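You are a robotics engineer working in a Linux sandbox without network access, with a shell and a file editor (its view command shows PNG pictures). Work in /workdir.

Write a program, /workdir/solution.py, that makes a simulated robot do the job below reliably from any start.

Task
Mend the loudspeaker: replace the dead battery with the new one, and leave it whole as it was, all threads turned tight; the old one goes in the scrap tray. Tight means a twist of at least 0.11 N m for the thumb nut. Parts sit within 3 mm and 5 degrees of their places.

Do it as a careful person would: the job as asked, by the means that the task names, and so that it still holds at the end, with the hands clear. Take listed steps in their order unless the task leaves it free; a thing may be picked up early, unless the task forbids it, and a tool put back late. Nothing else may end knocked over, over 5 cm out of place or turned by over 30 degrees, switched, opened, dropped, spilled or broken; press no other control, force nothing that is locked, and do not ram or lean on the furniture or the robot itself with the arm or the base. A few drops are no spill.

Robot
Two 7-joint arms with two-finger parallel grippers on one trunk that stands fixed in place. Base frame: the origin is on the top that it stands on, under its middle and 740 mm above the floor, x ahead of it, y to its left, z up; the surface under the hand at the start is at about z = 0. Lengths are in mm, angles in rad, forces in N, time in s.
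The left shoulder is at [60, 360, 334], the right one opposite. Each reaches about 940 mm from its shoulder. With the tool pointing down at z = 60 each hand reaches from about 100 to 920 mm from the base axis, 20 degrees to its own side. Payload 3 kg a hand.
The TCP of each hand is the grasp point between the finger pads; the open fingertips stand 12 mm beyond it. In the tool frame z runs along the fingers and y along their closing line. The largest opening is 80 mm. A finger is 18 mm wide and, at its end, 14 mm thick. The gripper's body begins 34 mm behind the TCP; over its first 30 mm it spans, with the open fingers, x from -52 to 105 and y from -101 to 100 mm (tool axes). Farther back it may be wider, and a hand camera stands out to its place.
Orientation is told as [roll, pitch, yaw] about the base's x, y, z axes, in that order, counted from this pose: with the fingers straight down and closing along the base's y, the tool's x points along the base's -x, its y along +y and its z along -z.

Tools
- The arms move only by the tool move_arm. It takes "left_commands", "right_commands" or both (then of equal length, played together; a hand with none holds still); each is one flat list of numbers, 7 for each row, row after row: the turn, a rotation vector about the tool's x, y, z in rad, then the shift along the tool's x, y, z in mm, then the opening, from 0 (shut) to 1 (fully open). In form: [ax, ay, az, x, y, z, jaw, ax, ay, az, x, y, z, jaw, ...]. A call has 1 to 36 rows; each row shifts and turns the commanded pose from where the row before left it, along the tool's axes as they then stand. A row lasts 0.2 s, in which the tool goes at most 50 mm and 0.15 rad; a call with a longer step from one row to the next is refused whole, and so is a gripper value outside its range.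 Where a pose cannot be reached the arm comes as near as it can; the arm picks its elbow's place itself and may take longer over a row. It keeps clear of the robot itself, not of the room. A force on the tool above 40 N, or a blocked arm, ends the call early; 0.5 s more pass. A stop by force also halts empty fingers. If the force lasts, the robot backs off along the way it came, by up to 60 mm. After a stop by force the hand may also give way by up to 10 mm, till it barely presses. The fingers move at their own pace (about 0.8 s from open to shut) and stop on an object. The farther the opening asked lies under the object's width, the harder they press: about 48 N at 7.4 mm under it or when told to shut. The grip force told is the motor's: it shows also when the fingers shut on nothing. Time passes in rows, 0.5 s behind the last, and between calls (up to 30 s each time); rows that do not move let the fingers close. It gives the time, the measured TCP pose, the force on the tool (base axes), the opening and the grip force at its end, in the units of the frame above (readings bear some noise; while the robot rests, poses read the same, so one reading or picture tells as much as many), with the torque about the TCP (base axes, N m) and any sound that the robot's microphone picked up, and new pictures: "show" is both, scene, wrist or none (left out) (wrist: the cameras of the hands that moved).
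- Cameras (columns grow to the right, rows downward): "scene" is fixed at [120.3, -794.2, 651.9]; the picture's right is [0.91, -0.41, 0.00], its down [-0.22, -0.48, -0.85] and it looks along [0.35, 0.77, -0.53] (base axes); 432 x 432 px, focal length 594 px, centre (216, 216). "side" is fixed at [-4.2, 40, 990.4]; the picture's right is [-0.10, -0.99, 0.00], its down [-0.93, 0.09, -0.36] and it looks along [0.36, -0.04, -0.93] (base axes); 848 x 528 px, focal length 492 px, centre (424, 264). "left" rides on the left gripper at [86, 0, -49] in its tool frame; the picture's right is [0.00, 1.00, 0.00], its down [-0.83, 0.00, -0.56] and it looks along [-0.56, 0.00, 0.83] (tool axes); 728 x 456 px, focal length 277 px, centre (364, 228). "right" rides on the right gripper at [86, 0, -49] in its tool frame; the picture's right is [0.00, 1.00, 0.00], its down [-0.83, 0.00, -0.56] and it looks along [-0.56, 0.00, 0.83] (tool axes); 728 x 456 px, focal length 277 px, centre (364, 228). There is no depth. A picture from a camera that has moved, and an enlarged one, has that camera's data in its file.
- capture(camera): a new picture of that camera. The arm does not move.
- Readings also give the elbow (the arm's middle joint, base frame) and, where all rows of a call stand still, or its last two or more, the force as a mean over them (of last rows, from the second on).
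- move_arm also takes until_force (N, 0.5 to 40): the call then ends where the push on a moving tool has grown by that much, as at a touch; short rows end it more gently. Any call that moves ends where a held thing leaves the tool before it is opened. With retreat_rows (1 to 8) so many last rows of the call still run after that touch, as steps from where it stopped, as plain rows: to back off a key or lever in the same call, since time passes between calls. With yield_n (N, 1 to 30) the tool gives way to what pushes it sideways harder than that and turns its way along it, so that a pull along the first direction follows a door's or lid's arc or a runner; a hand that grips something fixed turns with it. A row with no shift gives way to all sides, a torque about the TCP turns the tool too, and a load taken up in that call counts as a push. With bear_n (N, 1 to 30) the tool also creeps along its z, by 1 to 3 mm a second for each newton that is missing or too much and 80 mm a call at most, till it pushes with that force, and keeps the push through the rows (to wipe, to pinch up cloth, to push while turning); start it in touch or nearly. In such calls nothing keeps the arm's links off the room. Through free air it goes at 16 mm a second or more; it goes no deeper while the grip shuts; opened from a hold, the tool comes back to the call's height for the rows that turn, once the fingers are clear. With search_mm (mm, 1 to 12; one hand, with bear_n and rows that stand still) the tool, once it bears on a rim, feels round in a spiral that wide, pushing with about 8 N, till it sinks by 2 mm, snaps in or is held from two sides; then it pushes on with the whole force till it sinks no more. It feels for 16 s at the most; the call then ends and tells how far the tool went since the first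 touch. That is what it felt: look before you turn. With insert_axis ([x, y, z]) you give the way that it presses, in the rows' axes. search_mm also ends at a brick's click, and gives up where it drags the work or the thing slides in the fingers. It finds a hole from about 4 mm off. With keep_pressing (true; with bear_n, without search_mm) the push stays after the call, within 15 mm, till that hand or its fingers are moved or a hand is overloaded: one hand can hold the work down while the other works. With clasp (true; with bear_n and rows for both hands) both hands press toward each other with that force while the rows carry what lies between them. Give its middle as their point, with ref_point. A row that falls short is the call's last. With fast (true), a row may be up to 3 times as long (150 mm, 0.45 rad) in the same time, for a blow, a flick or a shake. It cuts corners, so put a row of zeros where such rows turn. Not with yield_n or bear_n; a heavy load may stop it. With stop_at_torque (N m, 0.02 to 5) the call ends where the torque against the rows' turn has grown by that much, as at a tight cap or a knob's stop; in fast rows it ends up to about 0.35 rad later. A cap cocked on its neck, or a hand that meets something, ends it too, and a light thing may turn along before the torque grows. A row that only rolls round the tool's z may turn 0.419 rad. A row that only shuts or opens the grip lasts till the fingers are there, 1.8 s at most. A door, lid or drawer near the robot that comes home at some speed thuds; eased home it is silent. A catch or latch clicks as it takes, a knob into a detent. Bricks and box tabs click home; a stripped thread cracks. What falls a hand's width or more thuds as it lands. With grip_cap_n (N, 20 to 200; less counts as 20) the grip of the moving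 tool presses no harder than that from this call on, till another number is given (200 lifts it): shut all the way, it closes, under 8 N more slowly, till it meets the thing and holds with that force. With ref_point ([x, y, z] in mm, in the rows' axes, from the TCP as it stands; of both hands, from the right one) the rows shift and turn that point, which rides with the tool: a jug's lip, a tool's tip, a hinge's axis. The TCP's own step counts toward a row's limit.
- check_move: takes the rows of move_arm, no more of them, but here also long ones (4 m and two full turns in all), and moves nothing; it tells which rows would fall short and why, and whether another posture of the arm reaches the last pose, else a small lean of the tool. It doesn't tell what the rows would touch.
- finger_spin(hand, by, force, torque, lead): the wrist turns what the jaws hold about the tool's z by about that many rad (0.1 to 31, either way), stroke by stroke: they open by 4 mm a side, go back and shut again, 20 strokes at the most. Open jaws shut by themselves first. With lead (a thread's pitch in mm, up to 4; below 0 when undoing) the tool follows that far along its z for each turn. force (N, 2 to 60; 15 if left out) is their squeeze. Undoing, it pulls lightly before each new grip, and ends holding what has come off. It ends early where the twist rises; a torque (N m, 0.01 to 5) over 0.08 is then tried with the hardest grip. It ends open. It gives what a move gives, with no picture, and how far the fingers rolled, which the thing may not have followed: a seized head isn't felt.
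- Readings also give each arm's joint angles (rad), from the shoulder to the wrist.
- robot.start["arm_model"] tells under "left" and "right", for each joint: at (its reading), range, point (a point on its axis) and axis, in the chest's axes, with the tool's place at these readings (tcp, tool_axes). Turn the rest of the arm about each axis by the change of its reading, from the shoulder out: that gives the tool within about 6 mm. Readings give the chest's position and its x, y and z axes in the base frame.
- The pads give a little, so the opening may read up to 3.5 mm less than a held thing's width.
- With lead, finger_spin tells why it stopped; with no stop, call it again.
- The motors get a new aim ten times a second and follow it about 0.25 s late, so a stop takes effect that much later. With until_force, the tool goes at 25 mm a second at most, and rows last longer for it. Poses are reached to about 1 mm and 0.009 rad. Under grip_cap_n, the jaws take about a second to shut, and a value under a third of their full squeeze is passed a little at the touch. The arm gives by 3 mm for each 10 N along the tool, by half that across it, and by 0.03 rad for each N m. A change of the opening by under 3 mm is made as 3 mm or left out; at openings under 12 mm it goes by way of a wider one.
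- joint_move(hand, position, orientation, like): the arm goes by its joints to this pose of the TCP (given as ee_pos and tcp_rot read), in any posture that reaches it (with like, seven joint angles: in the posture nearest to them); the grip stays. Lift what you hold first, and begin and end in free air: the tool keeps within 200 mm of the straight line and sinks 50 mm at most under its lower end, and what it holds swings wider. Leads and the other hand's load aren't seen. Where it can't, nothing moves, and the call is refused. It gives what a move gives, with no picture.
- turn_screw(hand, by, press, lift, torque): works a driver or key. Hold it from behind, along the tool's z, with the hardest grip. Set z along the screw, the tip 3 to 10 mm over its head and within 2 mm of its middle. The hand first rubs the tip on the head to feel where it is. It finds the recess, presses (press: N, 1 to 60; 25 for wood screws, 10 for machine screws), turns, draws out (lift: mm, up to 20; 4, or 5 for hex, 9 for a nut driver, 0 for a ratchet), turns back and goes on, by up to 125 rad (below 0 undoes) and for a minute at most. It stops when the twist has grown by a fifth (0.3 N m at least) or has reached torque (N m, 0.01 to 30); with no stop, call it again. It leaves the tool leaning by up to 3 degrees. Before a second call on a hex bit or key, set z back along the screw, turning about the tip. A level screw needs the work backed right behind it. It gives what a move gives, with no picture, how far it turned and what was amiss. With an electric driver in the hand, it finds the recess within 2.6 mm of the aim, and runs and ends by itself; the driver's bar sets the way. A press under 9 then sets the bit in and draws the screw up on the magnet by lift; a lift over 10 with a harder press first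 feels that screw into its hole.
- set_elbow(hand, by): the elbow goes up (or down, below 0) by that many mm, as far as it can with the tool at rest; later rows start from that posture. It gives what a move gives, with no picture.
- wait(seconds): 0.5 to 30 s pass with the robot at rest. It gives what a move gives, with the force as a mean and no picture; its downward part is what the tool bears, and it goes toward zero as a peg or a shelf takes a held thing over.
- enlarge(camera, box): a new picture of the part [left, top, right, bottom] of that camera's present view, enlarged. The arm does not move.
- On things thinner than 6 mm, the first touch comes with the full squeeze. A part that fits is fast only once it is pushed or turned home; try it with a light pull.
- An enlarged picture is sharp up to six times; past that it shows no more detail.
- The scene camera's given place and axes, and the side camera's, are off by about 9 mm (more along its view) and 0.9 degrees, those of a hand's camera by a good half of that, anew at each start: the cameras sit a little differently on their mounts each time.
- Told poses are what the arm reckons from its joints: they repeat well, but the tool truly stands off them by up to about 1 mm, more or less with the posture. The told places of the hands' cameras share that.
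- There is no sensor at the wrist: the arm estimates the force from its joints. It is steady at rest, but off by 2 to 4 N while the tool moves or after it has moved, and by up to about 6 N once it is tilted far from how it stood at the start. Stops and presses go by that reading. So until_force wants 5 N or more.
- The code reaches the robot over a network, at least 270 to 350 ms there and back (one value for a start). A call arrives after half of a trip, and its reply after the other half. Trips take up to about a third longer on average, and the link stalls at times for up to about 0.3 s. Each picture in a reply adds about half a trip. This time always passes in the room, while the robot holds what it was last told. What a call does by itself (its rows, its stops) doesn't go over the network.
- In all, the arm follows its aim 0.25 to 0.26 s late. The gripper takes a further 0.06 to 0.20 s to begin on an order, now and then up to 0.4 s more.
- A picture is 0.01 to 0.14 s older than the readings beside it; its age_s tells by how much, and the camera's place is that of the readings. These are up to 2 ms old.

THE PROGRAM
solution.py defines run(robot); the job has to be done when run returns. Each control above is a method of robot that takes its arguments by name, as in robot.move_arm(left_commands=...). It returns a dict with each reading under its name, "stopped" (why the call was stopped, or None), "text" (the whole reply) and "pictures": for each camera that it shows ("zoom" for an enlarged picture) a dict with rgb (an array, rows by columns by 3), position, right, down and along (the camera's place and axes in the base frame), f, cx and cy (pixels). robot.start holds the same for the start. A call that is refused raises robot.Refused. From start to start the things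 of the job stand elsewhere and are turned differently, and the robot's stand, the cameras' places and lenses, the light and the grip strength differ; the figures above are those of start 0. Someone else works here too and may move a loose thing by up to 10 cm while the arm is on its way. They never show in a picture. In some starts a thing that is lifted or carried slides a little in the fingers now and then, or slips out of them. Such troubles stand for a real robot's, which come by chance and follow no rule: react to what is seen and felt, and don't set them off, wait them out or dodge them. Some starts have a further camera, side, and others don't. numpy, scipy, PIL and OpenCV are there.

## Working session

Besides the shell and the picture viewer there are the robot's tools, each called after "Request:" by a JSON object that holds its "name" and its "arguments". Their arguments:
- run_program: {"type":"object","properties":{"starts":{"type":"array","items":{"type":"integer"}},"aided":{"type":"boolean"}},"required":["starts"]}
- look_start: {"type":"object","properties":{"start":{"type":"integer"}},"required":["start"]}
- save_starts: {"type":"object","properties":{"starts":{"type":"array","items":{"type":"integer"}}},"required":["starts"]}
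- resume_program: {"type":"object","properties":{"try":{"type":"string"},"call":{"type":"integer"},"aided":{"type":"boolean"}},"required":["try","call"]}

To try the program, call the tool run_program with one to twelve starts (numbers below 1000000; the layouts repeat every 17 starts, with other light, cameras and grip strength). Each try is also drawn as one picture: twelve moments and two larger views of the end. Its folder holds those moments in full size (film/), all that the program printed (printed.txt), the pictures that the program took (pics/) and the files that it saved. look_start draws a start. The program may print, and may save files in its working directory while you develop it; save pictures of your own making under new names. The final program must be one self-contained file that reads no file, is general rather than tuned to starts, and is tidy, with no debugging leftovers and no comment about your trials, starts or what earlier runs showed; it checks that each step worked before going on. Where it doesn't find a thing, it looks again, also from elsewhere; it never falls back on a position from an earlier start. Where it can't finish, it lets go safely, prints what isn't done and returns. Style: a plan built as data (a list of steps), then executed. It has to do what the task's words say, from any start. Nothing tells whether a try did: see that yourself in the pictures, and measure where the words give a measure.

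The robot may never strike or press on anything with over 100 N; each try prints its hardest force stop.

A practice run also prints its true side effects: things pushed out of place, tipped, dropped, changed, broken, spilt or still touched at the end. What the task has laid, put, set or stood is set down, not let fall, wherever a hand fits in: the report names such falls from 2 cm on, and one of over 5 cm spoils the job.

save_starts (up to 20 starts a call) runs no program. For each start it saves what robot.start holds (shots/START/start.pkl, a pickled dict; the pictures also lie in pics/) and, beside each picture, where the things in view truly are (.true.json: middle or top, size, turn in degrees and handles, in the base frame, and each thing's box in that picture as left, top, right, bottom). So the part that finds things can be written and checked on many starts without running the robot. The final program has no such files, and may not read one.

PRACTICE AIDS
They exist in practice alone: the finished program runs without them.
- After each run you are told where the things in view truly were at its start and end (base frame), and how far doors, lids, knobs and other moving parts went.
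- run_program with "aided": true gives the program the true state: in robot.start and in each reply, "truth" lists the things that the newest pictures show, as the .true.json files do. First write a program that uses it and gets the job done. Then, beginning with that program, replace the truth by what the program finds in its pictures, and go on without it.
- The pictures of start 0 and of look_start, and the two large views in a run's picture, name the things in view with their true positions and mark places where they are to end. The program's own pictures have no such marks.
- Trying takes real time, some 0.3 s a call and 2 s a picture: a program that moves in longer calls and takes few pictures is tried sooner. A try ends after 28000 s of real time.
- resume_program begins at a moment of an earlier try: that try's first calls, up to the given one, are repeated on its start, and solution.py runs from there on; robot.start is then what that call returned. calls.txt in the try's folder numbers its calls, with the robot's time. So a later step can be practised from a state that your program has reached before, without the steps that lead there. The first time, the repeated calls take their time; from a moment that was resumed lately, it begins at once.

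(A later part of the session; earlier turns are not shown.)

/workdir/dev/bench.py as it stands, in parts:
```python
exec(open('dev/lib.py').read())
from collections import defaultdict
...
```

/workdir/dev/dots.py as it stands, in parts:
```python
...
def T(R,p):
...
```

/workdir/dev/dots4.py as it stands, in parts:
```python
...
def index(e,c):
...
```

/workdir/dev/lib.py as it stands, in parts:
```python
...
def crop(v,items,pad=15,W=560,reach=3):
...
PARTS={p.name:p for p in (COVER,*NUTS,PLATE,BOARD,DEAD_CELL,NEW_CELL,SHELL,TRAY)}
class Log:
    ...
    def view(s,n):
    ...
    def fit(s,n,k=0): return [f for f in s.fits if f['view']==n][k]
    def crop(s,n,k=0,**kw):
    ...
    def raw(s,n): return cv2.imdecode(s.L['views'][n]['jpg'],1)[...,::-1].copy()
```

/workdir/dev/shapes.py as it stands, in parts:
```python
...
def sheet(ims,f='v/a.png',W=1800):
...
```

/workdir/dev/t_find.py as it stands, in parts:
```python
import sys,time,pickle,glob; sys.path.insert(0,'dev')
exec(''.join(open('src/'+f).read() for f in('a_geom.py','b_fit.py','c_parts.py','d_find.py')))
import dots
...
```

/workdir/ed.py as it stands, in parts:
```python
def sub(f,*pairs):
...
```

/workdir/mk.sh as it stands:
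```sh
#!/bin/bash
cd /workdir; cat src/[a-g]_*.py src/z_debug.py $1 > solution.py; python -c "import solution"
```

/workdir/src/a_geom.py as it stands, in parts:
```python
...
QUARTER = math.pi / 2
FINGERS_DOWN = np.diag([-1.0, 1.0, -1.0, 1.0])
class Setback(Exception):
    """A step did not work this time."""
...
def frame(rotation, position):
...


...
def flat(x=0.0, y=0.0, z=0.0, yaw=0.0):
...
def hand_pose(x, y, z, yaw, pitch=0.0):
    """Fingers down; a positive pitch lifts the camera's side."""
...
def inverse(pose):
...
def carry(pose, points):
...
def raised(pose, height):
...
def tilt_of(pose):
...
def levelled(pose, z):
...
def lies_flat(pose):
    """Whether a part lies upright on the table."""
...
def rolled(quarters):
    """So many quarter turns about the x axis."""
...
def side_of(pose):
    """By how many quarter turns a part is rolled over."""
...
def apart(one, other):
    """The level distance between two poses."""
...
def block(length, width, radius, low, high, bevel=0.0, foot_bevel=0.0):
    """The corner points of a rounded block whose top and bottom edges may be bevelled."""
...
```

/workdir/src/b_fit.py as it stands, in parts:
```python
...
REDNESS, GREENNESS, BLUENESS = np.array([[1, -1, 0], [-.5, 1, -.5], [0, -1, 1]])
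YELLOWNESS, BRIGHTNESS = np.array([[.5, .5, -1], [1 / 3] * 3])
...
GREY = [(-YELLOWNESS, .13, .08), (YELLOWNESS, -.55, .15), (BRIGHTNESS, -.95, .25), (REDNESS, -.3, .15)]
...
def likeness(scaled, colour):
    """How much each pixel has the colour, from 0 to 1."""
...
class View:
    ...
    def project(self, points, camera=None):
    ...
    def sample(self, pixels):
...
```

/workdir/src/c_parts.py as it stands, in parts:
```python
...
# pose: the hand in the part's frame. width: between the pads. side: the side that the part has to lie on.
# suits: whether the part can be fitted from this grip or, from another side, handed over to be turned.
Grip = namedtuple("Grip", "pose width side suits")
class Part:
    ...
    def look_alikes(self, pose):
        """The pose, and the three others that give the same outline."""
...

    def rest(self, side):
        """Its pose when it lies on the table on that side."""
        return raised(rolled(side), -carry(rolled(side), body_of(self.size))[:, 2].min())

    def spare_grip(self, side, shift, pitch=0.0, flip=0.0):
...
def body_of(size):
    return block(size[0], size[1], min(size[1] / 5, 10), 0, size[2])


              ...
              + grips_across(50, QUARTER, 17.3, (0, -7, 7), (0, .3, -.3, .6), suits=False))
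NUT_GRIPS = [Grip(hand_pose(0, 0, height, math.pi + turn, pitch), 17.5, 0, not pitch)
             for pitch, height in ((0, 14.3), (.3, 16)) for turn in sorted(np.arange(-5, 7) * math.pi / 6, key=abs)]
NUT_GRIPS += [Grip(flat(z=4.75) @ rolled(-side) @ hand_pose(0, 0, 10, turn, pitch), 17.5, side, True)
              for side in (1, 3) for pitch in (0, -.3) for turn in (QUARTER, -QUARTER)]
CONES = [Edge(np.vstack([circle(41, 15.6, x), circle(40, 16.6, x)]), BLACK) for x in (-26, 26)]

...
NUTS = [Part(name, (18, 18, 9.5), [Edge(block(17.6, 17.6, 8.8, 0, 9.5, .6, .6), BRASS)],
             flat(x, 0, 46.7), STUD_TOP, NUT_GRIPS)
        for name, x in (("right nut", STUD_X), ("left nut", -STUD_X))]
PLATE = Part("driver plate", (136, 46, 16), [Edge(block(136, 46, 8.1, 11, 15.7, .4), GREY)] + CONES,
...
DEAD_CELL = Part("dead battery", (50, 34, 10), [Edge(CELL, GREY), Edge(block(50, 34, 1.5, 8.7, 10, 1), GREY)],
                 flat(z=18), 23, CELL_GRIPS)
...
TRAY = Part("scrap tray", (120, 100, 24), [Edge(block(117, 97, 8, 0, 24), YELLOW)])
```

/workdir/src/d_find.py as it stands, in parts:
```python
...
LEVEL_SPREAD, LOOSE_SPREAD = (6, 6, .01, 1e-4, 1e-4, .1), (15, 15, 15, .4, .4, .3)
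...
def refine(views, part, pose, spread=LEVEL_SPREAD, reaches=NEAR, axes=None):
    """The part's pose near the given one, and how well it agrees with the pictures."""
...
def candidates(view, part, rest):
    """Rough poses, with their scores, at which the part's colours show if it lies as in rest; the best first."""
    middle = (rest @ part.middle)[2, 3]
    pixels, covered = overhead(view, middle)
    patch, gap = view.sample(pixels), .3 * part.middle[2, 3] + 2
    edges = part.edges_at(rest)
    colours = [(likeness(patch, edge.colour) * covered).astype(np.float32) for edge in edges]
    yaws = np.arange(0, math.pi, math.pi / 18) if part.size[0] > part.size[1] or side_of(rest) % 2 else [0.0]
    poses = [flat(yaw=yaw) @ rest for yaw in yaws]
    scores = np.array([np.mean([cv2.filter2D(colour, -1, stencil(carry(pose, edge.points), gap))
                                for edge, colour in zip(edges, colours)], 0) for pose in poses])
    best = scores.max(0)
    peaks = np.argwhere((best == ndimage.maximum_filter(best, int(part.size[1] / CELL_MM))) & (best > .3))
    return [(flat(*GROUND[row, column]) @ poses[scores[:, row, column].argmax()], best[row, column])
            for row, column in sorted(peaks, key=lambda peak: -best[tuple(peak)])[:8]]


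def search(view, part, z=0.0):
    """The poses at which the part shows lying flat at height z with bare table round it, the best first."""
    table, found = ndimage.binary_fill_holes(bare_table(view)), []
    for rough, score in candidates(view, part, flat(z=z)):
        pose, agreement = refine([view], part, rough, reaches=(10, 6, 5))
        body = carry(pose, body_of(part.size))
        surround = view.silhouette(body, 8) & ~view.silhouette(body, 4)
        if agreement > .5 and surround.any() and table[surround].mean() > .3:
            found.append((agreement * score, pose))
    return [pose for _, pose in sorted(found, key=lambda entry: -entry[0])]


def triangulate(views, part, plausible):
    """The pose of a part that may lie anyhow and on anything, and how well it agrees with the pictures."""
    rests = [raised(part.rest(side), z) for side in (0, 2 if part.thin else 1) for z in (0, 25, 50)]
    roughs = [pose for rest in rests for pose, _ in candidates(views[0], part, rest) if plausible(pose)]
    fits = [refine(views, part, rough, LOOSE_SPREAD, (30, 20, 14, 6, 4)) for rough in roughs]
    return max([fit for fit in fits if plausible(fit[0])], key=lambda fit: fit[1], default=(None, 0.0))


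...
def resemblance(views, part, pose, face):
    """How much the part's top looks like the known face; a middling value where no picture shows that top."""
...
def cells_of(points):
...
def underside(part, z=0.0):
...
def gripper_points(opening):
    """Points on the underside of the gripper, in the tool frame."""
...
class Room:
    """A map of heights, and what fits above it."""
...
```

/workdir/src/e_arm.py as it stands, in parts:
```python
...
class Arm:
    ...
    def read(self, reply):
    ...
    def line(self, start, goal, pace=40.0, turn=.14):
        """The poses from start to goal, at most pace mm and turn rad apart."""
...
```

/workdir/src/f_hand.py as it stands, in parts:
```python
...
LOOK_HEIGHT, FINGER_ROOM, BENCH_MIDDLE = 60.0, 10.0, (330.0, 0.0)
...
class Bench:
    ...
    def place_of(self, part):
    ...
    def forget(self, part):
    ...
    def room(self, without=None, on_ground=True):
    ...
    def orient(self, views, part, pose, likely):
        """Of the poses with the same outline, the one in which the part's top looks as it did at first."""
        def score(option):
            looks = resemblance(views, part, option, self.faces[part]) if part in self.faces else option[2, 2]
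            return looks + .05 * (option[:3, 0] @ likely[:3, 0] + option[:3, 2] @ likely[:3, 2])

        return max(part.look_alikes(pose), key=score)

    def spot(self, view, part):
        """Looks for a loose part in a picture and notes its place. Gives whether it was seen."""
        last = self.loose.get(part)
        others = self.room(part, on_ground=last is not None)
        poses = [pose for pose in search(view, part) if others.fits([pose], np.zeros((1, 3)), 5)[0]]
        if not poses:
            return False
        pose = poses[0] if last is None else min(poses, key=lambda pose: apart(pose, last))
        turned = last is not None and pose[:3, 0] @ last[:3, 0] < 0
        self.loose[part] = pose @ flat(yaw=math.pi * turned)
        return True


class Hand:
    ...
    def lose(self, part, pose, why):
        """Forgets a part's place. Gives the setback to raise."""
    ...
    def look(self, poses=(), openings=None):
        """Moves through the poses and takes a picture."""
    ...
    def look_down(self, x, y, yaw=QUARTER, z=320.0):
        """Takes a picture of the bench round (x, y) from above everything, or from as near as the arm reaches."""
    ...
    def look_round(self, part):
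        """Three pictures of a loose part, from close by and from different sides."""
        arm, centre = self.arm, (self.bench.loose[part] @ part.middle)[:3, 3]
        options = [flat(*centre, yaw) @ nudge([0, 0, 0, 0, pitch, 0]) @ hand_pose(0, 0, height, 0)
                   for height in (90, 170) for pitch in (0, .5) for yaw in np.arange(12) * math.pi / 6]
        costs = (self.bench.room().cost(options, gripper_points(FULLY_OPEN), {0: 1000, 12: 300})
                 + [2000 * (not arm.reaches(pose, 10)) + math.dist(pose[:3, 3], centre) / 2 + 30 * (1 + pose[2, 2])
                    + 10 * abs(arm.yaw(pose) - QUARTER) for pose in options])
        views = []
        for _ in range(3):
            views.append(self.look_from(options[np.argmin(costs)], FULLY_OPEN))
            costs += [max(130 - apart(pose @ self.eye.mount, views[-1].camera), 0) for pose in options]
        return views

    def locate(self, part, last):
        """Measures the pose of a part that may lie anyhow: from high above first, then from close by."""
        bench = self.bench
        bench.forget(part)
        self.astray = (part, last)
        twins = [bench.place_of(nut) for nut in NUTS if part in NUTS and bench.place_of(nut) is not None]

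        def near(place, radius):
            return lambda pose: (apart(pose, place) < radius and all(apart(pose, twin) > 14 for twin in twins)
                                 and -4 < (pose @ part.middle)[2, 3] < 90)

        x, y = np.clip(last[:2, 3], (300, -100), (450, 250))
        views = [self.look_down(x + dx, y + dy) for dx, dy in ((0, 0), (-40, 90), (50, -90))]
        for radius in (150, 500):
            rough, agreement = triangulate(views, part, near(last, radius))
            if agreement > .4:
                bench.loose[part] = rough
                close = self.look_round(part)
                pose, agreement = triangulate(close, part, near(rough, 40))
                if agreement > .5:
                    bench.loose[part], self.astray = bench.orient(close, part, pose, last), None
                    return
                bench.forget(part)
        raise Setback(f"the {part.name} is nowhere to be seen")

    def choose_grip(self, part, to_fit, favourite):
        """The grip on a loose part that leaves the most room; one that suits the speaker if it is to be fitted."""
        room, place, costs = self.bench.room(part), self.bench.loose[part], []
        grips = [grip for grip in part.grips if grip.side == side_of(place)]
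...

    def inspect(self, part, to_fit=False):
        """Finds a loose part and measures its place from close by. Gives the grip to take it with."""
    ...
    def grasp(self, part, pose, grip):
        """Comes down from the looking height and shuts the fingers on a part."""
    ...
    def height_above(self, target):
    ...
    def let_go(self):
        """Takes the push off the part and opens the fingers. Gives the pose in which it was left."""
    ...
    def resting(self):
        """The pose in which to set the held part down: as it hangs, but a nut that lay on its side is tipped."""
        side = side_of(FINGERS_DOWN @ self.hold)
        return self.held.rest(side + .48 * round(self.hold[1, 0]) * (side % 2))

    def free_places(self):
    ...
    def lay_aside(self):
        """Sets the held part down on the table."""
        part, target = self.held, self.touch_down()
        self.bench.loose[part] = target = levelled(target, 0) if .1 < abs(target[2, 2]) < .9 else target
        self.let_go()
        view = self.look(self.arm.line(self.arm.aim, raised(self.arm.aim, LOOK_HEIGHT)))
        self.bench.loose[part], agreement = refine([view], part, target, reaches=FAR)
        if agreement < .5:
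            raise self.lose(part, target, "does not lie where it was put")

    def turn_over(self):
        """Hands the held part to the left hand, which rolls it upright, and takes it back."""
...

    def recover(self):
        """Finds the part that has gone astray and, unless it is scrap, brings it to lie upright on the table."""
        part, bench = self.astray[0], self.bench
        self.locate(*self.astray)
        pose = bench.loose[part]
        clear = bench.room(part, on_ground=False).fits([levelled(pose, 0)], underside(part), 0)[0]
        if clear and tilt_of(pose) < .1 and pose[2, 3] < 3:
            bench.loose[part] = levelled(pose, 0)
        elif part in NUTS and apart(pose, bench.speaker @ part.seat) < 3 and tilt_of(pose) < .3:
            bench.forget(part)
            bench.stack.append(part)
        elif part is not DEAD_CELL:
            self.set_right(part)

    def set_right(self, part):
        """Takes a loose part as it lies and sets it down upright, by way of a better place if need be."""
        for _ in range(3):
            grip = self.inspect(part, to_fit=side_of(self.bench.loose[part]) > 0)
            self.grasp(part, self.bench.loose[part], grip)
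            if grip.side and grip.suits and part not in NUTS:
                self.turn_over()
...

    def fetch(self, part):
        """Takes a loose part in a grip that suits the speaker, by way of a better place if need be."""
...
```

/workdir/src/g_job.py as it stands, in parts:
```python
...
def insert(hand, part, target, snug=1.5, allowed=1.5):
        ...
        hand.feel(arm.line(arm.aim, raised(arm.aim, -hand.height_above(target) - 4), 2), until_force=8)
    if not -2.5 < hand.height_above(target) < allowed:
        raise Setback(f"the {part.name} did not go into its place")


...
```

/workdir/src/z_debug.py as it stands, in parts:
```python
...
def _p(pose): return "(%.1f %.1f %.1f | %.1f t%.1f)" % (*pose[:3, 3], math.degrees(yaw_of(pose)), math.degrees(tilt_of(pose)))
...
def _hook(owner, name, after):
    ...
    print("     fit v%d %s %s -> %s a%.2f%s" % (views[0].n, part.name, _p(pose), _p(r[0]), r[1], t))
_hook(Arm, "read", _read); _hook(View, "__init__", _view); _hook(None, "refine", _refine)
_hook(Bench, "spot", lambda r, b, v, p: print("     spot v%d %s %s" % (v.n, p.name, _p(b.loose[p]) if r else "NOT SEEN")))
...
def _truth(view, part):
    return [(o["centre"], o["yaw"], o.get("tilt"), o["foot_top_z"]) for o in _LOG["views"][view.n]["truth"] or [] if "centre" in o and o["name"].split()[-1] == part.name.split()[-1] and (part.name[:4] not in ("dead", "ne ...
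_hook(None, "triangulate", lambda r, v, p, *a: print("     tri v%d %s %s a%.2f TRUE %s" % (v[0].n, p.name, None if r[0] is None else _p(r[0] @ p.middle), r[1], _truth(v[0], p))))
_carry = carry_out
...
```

```bash
cd /workdir && python - <<'EOF'
exec(open('dev/lib.py').read())
L=Log('038_start68'); ims=[]
def c(n,pose,lab):
    v=L.view(n); p=v.project((pose@NUTS[0].middle)[None,:3,3])[0].astype(int); r=L.raw(n)[max(p[1]-35,0):p[1]+35,max(p[0]-35,0):p[0]+35]
    im=cv2.resize(r,None,fx=5,fy=5,interpolation=cv2.INTER_CUBIC); cv2.putText(im,lab,(3,16),0,.5,(0,0,255),1); ims.append(im)
ups=[f for f in L.fits if f['part']=='right nut' and f['tag'].endswith(('inspect','grasp'))]
for f in ups[:2]: c(f['view'],f['pose'],'upright')
for n in (110,111): c(n,L.fit(n)['pose'],'upside down')
for n in (102,103,104,105,106): c(n,L.fit(105)['pose'],'side %d'%n)
c(90,L.fit(90)['pose'],'side 90')
sheet(ims)
EOF
```

```text
(no output)
```

View /workdir/v/a.png

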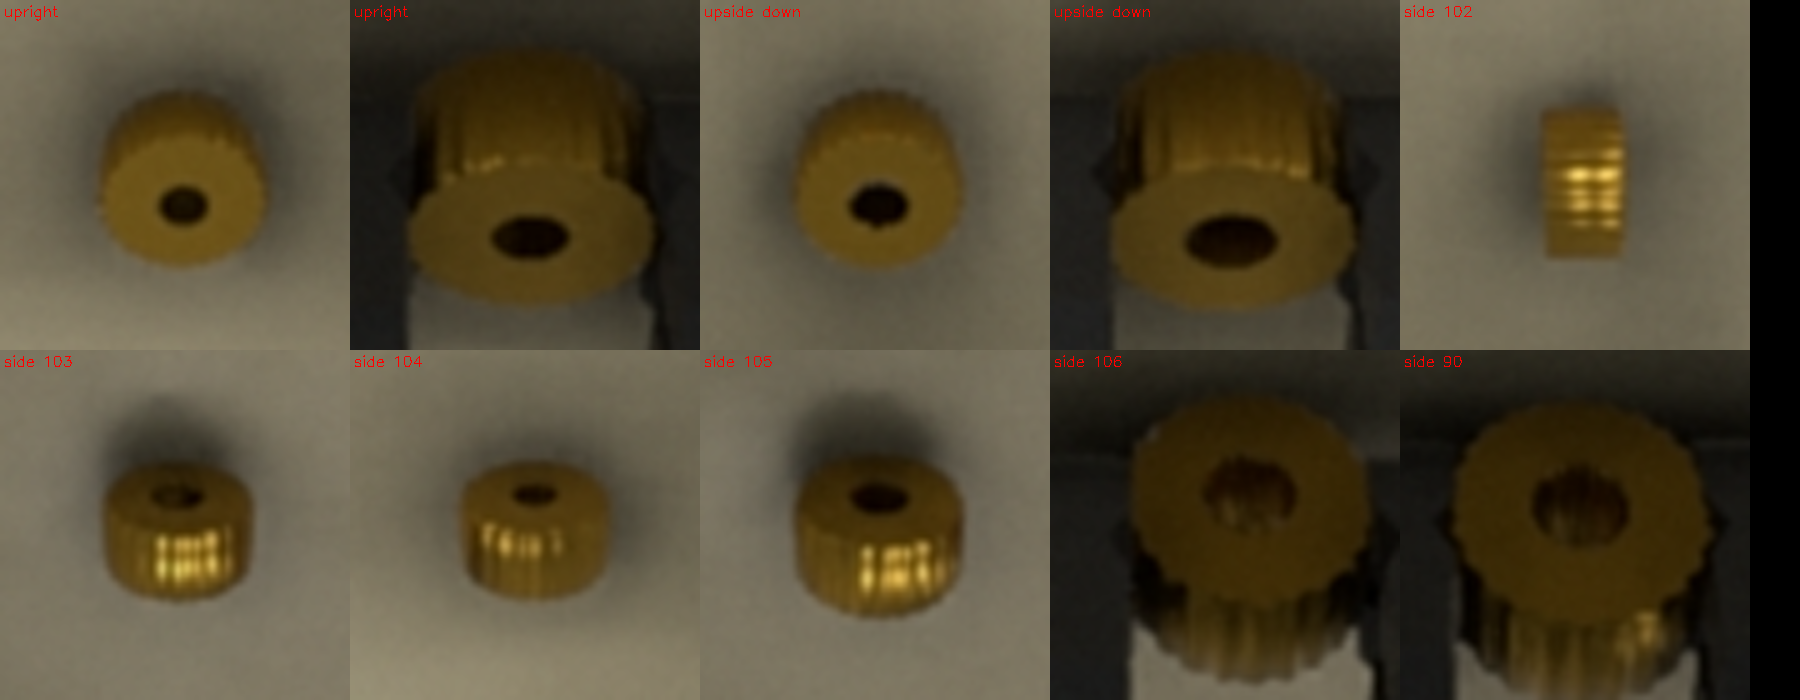

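```bash
cd /workdir && python - <<'EOF'
exec(open('dev/lib.py').read())
L=Log('038_start73'); V=[L.view(n) for n in (48,49,50)]; part=DEAD_CELL
for rest in [raised(part.rest(s),z) for s in (0,1) for z in (0,25)]:
    for p,sc in candidates(V[0],part,rest):
        if math.dist(p[:2,3],(265,-37))<150:
            q,a=refine(V,part,p,LOOSE_SPREAD,(30,20,14,6,4)); q=q@part.middle; print(side_of(rest),p[:3,3].round(),round(sc,2),'->',q[:3,3].round(),round(math.degrees(tilt_of(q))),round(a,2), L.L['ground'][cells_of(q[None,:3,3])])
q,a=refine(V,part,flat(264,-40,4,math.radians(-61)),LOOSE_SPREAD,(30,20,14,6,4)); print(q[:3,3],a)
im=L.raw(48); ims=[im,crop(V[0],[(part.edges,q)],W=400)]
sheet(ims)
EOF
```

```text
0 [ 258. -182.    0.] 0.62 -> [ 256. -178.    0.] 15 0.79 [80]
0 [ 260. -180.   25.] 0.56 -> [ 257. -178.    1.] 9 0.7 [80]
1 [ 262. -180.   17.] 0.52 -> [ 268. -180.    8.] 94 0.56 [72]
1 [ 262. -178.   42.] 0.51 -> [ 268. -180.   10.] 93 0.51 [72]
[263.73942892 -39.81343188   2.09364292] 0.7412280701754386
```

View /workdir/v/a.png

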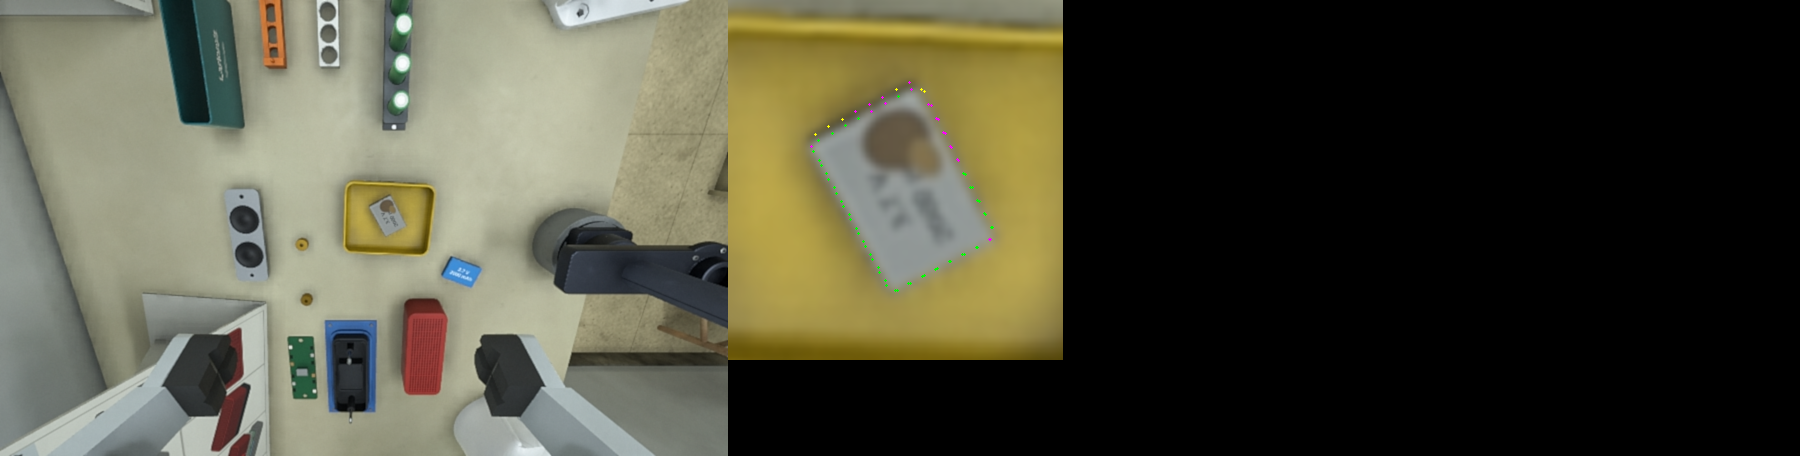

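```bash
cd /workdir && cp -r src src_038 && cat > /tmp/e6.py <<'EOF'
from ed import sub
sub('d_find.py', '''key=lambda peak: -best[tuple(peak)])[:8]]''', '''key=lambda peak: -best[tuple(peak)])]''',
'''    for rough, score in candidates(view, part, flat(z=z)):''', '''    for rough, score in candidates(view, part, flat(z=z))[:10]:''',
'''def triangulate(views, part, plausible):
    """The pose of a part that may lie anyhow and on anything, and how well it agrees with the pictures."""
    rests = [raised(part.rest(side), z) for side in (0, 2 if part.thin else 1) for z in (0, 25, 50)]
    roughs = [pose for rest in rests for pose, _ in candidates(views[0], part, rest) if plausible(pose)]
    fits = [refine(views, part, rough, LOOSE_SPREAD, (30, 20, 14, 6, 4)) for rough in roughs]
    return max([fit for fit in fits if plausible(fit[0])], key=lambda fit: fit[1], default=(None, 0.0))
''', '''def triangulate(views, part, doubt, least):
    """The poses of a part that may lie anyhow and on anything, the best first.

    A pose counts by its agreement with the pictures less its doubt, which has to come to least or more."""
    def ranked(entries, floor):
        entries = [(score - doubt(pose), pose) for pose, score in entries]
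        return [pose for score, pose in sorted(entries, key=lambda entry: -entry[0]) if score > floor]

    def fitted(poses):
        return [refine(views, part, pose, LOOSE_SPREAD, (30, 20, 14, 6, 4)) for pose in poses]

    rests = [raised(part.rest(side), z) for side in (0, 2 if part.thin else 1) for z in (0, 25, 50)]
    fits = fitted([pose for view in views for rest in rests for pose in ranked(candidates(view, part, rest), 0)[:2]])
    for best in ranked(fits, 0)[:part in NUTS]:
        turns = [flat()] + [flat(yaw=yaw) @ rolled(1) for yaw in np.arange(6) * math.pi / 6]
        fits += fitted([flat(*(best @ part.middle)[:3, 3]) @ turn @ inverse(part.middle) for turn in turns])
    poses = ranked(fits, least)
    return [pose for number, pose in enumerate(poses) if all(apart(pose, other) > 25 for other in poses[:number])]
''')
sub('c_parts.py', '''NUT_GRIPS = [Grip(hand_pose(0, 0, height, math.pi + turn, pitch), 17.5, 0, not pitch)
             for pitch, height in ((0, 14.3), (.3, 16)) for turn in sorted(np.arange(-5, 7) * math.pi / 6, key=abs)]
NUT_GRIPS += [Grip(flat(z=4.75) @ rolled(-side) @ hand_pose(0, 0, 10, turn, pitch), 17.5, side, True)
              for side in (1, 3) for pitch in (0, -.3) for turn in (QUARTER, -QUARTER)]
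''', '''NUT_TURNS = sorted(np.arange(-5, 7) * math.pi / 6, key=abs)
NUT_GRIPS = ([Grip(hand_pose(0, 0, height, math.pi + turn, pitch), 17.5, 0, not pitch)
              for pitch, height in ((0, 14.3), (.3, 16)) for turn in NUT_TURNS]
             + [Grip(flat(z=4.75) @ rolled(-side) @ hand_pose(0, 0, 10, side * QUARTER + flip, pitch), 17.5, side, not flip)
                for side in (1, 3) for pitch in (0, -.3) for flip in (0, math.pi)]
             + [Grip(flat(z=9.5) @ rolled(2) @ flat(yaw=turn) @ hand_pose(2, 0, 16.4, 0, -.42), 17.5, 2, True)
                for turn in NUT_TURNS])
NUT_TIPPING = .82  # the hand's pitch in setting down a nut that is not upright: the camera's side of it comes up
''', '''# suits: whether the part can be fitted from this grip or, from another side, handed over to be turned.''',
'''# suits: whether the part can be fitted from this grip or, from another side, turned toward upright.''')
sub('f_hand.py', '''            looks = resemblance(views, part, option, self.faces[part]) if part in self.faces else option[2, 2]
''', '''            looks = resemblance(views, part, option, self.faces[part]) if part in self.faces else 0
''', '''"""Of the poses with the same outline, the one in which the part's top looks as it did at first."""''',
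'''"""Of the poses with the same outline, the one in which its top looks as at first, or else the likely one."""''')
s=open('src/f_hand.py').read()
a=s.index('    def locate('); b=s.index('    def choose_grip(')
s=s[:a]+'''    def locate(self, part, last):
        """Measures the pose of a part that may lie anyhow: from high above first, then from close by."""
        bench = self.bench
        bench.forget(part)
        self.astray, room = (part, last), bench.room(TRAY)
        twins = [bench.place_of(nut) for nut in NUTS if part in NUTS and bench.place_of(nut) is not None]

        def doubt(pose):
            middle = pose @ part.middle
            impossible = not -4 < middle[2, 3] < 90 or any(apart(middle, twin) < 14 for twin in twins)
            buried = not room.fits([raised(middle, 10)], np.zeros((1, 3)), -5)[0]
            return impossible + .35 * buried + min(apart(pose, last) / 1500, .15)

        x, y = np.clip(last[:2, 3], (300, -100), (450, 250))
        for yaw, spread in ((QUARTER, 1), (math.pi, 2), (0, 2)):
            views = [self.look_down(x + dx, y + dy * spread, yaw) for dx, dy in ((0, 0), (-30, 90), (50, -90))]
            for rough in triangulate(views, part, doubt, .3)[:2]:
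                bench.loose[part] = rough
                close = self.look_round(part)
                bench.forget(part)
                for pose in triangulate(close, part, lambda pose: doubt(pose) + (apart(pose, rough) > 40), .42):
                    bench.note(part, bench.orient(close, part, pose, last))
                    self.astray = None
                    return
        raise Setback(f"the {part.name} is nowhere to be seen")

'''+s[b:]
a=s.index('    def recover('); b=s.index('    def fetch(')
s=s[:a]+'''    def recover(self):
        """Finds the part that has gone astray and, unless it is scrap, brings it to lie upright on the table."""
        part, bench = self.astray[0], self.bench
        self.locate(*self.astray)
        if part in bench.loose and part is not DEAD_CELL:
            self.set_right(part)

    def set_right(self, part):
        """Takes a loose part as it lies and sets it down upright, in several stages if need be."""
        for _ in range(5):
            if lies_flat(self.bench.loose[part]):
                return
            grip = self.inspect(part, to_fit=side_of(self.bench.loose[part]) > 0)
            self.grasp(part, self.bench.loose[part], grip)
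            if grip.side and grip.suits and part not in NUTS:
                self.turn_over()
            self.lay_aside()
        raise Setback(f"the {part.name} could not be set upright")

'''+s[b:]
open('src/f_hand.py','w').write(s)
sub('f_hand.py', '''    def spot(self, view, part):''', '''    def note(self, part, pose):
        """Notes a pose that was measured in space; a nut may have fallen on its stud."""
        clear = self.room(part, on_ground=False).fits([levelled(pose, 0)], underside(part), 0)[0]
        if part in NUTS and apart(pose, self.speaker @ part.seat) < 3 and tilt_of(pose) < .3:
            self.stack.append(part)
        else:
            self.loose[part] = levelled(pose, 0) if clear and tilt_of(pose) < .1 and pose[2, 3] < 3 else pose

    def spot(self, view, part):''',
'''        """The pose in which to set the held part down: as it hangs, but a nut that lay on its side is tipped."""
        side = side_of(FINGERS_DOWN @ self.hold)
        return self.held.rest(side + .48 * round(self.hold[1, 0]) * (side % 2))
''', '''        """The pose in which to set the held part down: as it hangs, but a nut that is not upright is tipped."""
        hanging = FINGERS_DOWN @ self.hold
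        if self.held in NUTS and hanging[2, 2] < .7:
            return self.held.on_table(hand_pose(0, 0, 0, 0, NUT_TIPPING) @ self.hold)
        return self.held.rest(side_of(hanging))
''', '''        self.bench.loose[part] = target = levelled(target, 0) if .1 < abs(target[2, 2]) < .9 else target
        self.let_go()
        view = self.look(self.arm.line(self.arm.aim, raised(self.arm.aim, LOOK_HEIGHT)))
''', '''        self.bench.loose[part] = target
        self.let_go()
        view = self.look(self.arm.line(self.arm.aim, raised(self.arm.aim, LOOK_HEIGHT)))
        if part in NUTS and not lies_flat(target):
            return self.locate(part, target)
''', '''        for _ in range(3):
            grip = self.inspect(part, to_fit=True)
            if not lies_flat(self.bench.loose[part]):
                self.set_right(part)
                continue
            self.grasp(''', '''        for _ in range(3):
            grip = self.inspect(part, to_fit=True)
            if not lies_flat(self.bench.loose[part]):
                self.set_right(part)
                continue
            self.grasp(''')
sub('c_parts.py', '''    def rest(self, side):
        """Its pose when it lies on the table on that side."""
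        return raised(rolled(side), -carry(rolled(side), body_of(self.size))[:, 2].min())
''', '''    def on_table(self, turned):
        """Its pose when it is turned like that and touches the table at the origin."""
        turn = frame(turned[:3, :3], (0, 0, 0)) @ inverse(self.middle)
        return raised(turn, -carry(turn, body_of(self.size))[:, 2].min())

    def rest(self, side):
        return self.on_table(rolled(side))
''', '''    return block(size[0], size[1], min(size[1] / 5, 10), 0, size[2])''', '''    return block(size[0], size[1], size[0] / 2 if size[0] == size[1] else min(size[1] / 5, 10), 0, size[2])''')
sub('g_job.py', '''    if not -2.5 < hand.height_above(target) < allowed:
        raise Setback(f"the {part.name} did not go into its place")
''', '''    gap = hand.height_above(target)
    if not -2.5 < gap < allowed:
        if part in NUTS and gap < 0:  # upside down, a nut slides over the stud without taking its thread
            hand.hold = part.look_alikes(hand.hold)[2]
        hand.lay_aside()
        raise hand.lose(part, hand.bench.place_of(part), "did not go into its place")
''')
sub('z_debug.py', '''print("     tri v%d %s %s a%.2f TRUE %s" % (v[0].n, p.name, None if r[0] is None else _p(r[0] @ p.middle), r[1], _truth(v[0], p))))''', '''print("     tri v%d %s %s TRUE %s" % (v[0].n, p.name, [_p(q @ p.middle) + " a%.2f" % _refine0(v, p, q, [1e-4] * 6, (4,))[1] for q in r[:3]], _truth(v[0], p))))
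_hook(Bench, "note", lambda r, b, p, q: print("     note", p.name, _p(b.place_of(p))))''', '_hook(Arm, "read", _read);', '_refine0 = refine\n_hook(Arm, "read", _read);')
EOF
PYTHONPATH=/workdir python /tmp/e6.py && python - <<'EOF'
exec(open('dev/lib.py').read())
n=NUTS[0]
for g in n.grips[24:34]:
    pl=n.rest(g.side); H=pl@g.pose; hold=inverse(H)@pl
    t=n.on_table(hand_pose(0,0,0,0,NUT_TIPPING)@hold); H2=t@inverse(hold); G=gripper_points(27.5)
    print(g.side,g.suits,'tcp z %.1f low %.1f'%(H[2,3],carry(H,G)[:,2].min()),'mid in tool',(hold@n.middle)[:3,3].round(1),'-> axis',t[:3,2].round(2),'tcp z %.1f low %.1f'%(H2[2,3],carry(H2,G)[:,2].min()))
# regression of triangulate on logged recoveries
import re
for d in sorted(glob.glob('runs/03[378]*')):
    L=Log(d[5:]); txt=open(d+'/out.txt').read()
    for m in re.finditer(r'tri v(\d+) ([a-z ]+?) (\(.*?\)|None) a(\S+) TRUE (.*)',txt):
        k,part=int(m[1]),PARTS[m[2]]; T=eval(m[5])
        if not T or m[3]=='None': continue
        old=np.array(m[3][1:].split('|')[0].split(),float); t=min(T,key=lambda t:math.dist(t[0],old))
        V=[L.view(k+i) for i in range(3)]; t0=time.time(); room=Room(L.L['ground'].astype(np.float32))
        def doubt(pose):
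            mid=pose@part.middle; return (not -4<mid[2,3]<90 or any(math.dist(mid[:2,3],o[0][:2])<14 for o in T if o is not t))+.35*(not room.fits([raised(mid,10)],np.zeros((1,3)),-5)[0])+min(math.dist(mid[:2,3],t[0][:2])/1500,.15)
        R=triangulate(V,part,doubt,.3); q=R[0]@part.middle if R else flat()
        e=math.dist(q[:2,3],t[0][:2]); te=abs(min(math.degrees(tilt_of(q)),180-math.degrees(tilt_of(q)))-min(t[2],180-t[2]))
        print(d[5:],k,part.name,'close' if 'round' in V[0].tag else 'far','n',len(R),'err %.1f tilt %d terr %.0f'%(e,t[2],te),'%.1fs'%(time.time()-t0),'<<<' if e>4 or te>8 else '') if (e>3 or te>6 or len(R)>1) else print('.',end='')
EOF
```

```text
1 True tcp z 19.0 low 7.0 mid in tool [ 0.  0. 10.] -> axis [-0.68 -0.    0.73] tcp z 16.4 low 1.7
1 False tcp z 19.0 low 7.0 mid in tool [ 0.  0. 10.] -> axis [ 0.68  0.   -0.73] tcp z 16.4 low 1.7
1 True tcp z 19.0 low 4.9 mid in tool [3.  0.  9.6] -> axis [-0.44 -0.    0.9 ] tcp z 12.6 low -2.2
1 False tcp z 19.0 low 4.9 mid in tool [3.  0.  9.6] -> axis [ 0.44  0.   -0.9 ] tcp z 12.6 low -2.2
3 True tcp z 19.0 low 7.0 mid in tool [ 0.  0. 10.] -> axis [-0.68 -0.    0.73] tcp z 16.4 low 1.7
3 False tcp z 19.0 low 7.0 mid in tool [ 0.  0. 10.] -> axis [ 0.68  0.   -0.73] tcp z 16.4 low 1.7
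3 True tcp z 19.0 low 4.9 mid in tool [3.  0.  9.6] -> axis [-0.44 -0.    0.9 ] tcp z 12.6 low -2.2
3 False tcp z 19.0 low 4.9 mid in tool [3.  0.  9.6] -> axis [ 0.44  0.   -0.9 ] tcp z 12.6 low -2.2
2 True tcp z 16.4 low 1.8 mid in tool [ 6.6 -0.   9.8] -> axis [-0.95  0.   -0.32] tcp z 11.9 low -2.8
2 True tcp z 16.4 low 1.8 mid in tool [ 6.6 -0.   9.8] -> axis [-0.95  0.   -0.32] tcp z 11.9 low -2.8
033_start61 64 driver plate far n 2 err 3.0 tilt 25 terr 5 7.8s 
033_start61 67 driver plate close n 5 err 3.4 tilt 25 terr 6 8.4s 
033_start64 30 driver plate far n 3 err 0.8 tilt 0 terr 1 8.1s 
033_start64 33 driver plate close n 3 err 1.1 tilt 0 terr 0 8.5s 
033_start64 72 right nut far n 4 err 0.7 tilt 0 terr 60 3.4s <<<
033_start64 75 right nut close n 4 err 0.9 tilt 0 terr 1 3.4s 
..033_start65 76 new battery far n 4 err 1.1 tilt 0 terr 21 4.5s <<<
033_start65 79 new battery close n 5 err 0.7 tilt 0 terr 4 4.8s 
033_start65 76 new battery far n 4 err 1.1 tilt 0 terr 21 4.7s <<<
033_start65 82 new battery close n 4 err 0.7 tilt 0 terr 3 4.9s 
033_start65 86 new battery far n 5 err 0.9 tilt 0 terr 20 4.8s <<<
033_start65 89 new battery close n 4 err 0.4 tilt 0 terr 3 4.8s 
..037_start67 35 board far n 2 err 27.1 tilt 0 terr 21 4.3s <<<
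...037_start69 25 left nut far n 4 err 1.3 tilt 0 terr 4 3.2s 
..037_start69 45 board close n 3 err 1.3 tilt 11 terr 1 4.2s 
.037_start69 54 board close n 3 err 0.3 tilt 0 terr 0 4.0s 
037_start70 25 left nut far n 1 err 0.4 tilt 0 terr 60 3.2s <<<
.037_start71 18 right nut far n 1 err 0.4 tilt 0 terr 67 3.4s <<<
037_start71 21 right nut close n 3 err 0.5 tilt 0 terr 1 3.5s 
..037_start72 24 right nut far n 1 err 1.3 tilt 0 terr 62 3.0s <<<
037_start72 27 right nut close n 1 err 1.6 tilt 0 terr 28 3.2s <<<
037_start72 36 right nut far n 1 err 1.6 tilt 0 terr 61 3.3s <<<
037_start72 39 right nut close n 1 err 1.1 tilt 0 terr 72 3.3s <<<
....038_start68 31 left nut far n 2 err 0.6 tilt 90 terr 1 3.4s 
038_start68 34 left nut close n 4 err 0.4 tilt 90 terr 1 3.3s 
038_start68 99 left nut far n 2 err 0.6 tilt 90 terr 2 3.2s 
038_start68 102 left nut close n 4 err 0.3 tilt 90 terr 1 3.1s 
038_start70 25 left nut far n 1 err 0.5 tilt 0 terr 59 3.2s <<<
.038_start70 36 driver plate far n 4 err 1.7 tilt 11 terr 4 8.1s 
038_start70 39 driver plate close n 3 err 1.4 tilt 11 terr 0 8.3s 
..038_start71 48 new battery far n 8 err 0.4 tilt 1 terr 9 4.5s <<<
038_start71 51 new battery close n 3 err 0.3 tilt 1 terr 1 4.5s 
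038_start71 80 right nut far n 3 err 0.7 tilt 0 terr 8 3.4s <<<
038_start71 83 right nut close n 3 err 0.6 tilt 0 terr 1 3.3s 
....038_start72 24 right nut far n 2 err 1.2 tilt 0 terr 57 3.1s <<<
.....038_start73 48 dead battery far n 6 err 139.9 tilt 0 terr 87 6.1s <<<
038_start73 51 dead battery close n 8 err 127.8 tilt 0 terr 42 6.0s <<<
038_start73 55 dead battery far n 5 err 359.6 tilt 0 terr 88 6.1s <<<
```

```bash
cd /workdir && python - <<'EOF'
exec(open('dev/lib.py').read())
L=Log('038_start73'); V=[L.view(n) for n in (48,49,50)]; part=DEAD_CELL
for v in V:
    print([(p[:2,3].round().tolist(),round(float(s),2)) for p,s in candidates(v,part,part.rest(0))])
ims=[(np.dstack([likeness(V[0].scaled,GREY)]*3)*255).astype(np.uint8)]
v=V[0]; px=v.project(np.array([[270,-30,14.]])); print(np.log(v.sample(px[None])[0,0])@np.array([YELLOWNESS,REDNESS,BRIGHTNESS]).T)
L=Log('037_start72')
for n in (27,28,29,39,40,41):
    v=L.view(n); t=[o for o in v.truth if o['name']=='thumb nut' and 'centre' in o]; t=min(t,key=lambda o:math.dist(o['centre'][:2],v.tool[:2,3])); print(t['centre'],t.get('tilt'))
    p=v.project(np.array([t['centre']],float))[0].astype(int); ims.append(cv2.resize(L.raw(n)[max(p[1]-30,0):p[1]+30,max(p[0]-30,0):p[0]+30],None,fx=3,fy=3,interpolation=cv2.INTER_CUBIC))
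sheet(ims)
EOF
```

```text
[([258.0, -182.0], 0.62), ([465.0, 42.0], 0.56), ([465.0, -55.0], 0.55), ([258.0, -215.0], 0.48), ([465.0, -18.0], 0.48), ([258.0, -252.0], 0.46), ([48.0, -282.0], 0.39), ([492.0, 405.0], 0.38), ([262.0, -42.0], 0.36), ([0.0, 412.0], 0.32)]
[([465.0, 40.0], 0.58), ([465.0, -58.0], 0.55), ([465.0, -20.0], 0.49), ([258.0, -178.0], 0.49), ([320.0, 242.0], 0.47), ([465.0, 0.0], 0.45), ([262.0, -42.0], 0.39), ([12.0, 20.0], 0.38)]
[([255.0, -212.0], 0.63), ([255.0, -250.0], 0.62), ([255.0, -180.0], 0.58), ([255.0, -285.0], 0.56), ([465.0, 48.0], 0.54), ([465.0, -55.0], 0.52), ([252.0, -318.0], 0.51), ([252.0, -352.0], 0.48), ([465.0, -12.0], 0.45), ([752.0, 320.0], 0.38), ([688.0, 252.0], 0.34), ([260.0, -40.0], 0.33), ([50.0, 130.0], 0.32), ([45.0, 230.0], 0.32), ([318.0, 252.0], 0.31), ([48.0, -288.0], 0.31), ([112.0, -358.0], 0.31), ([682.0, 138.0], 0.3), ([35.0, 158.0], 0.3)]
[-0.15843659 -0.04750297 -0.02894681]
[312.0, 147.0, 51.0] 0
[312.0, 147.0, 51.0] 0
[312.0, 147.0, 51.0] 0
[312.0, 147.0, 51.0] 0
[312.0, 147.0, 51.0] 0
[312.0, 147.0, 51.0] 0
```

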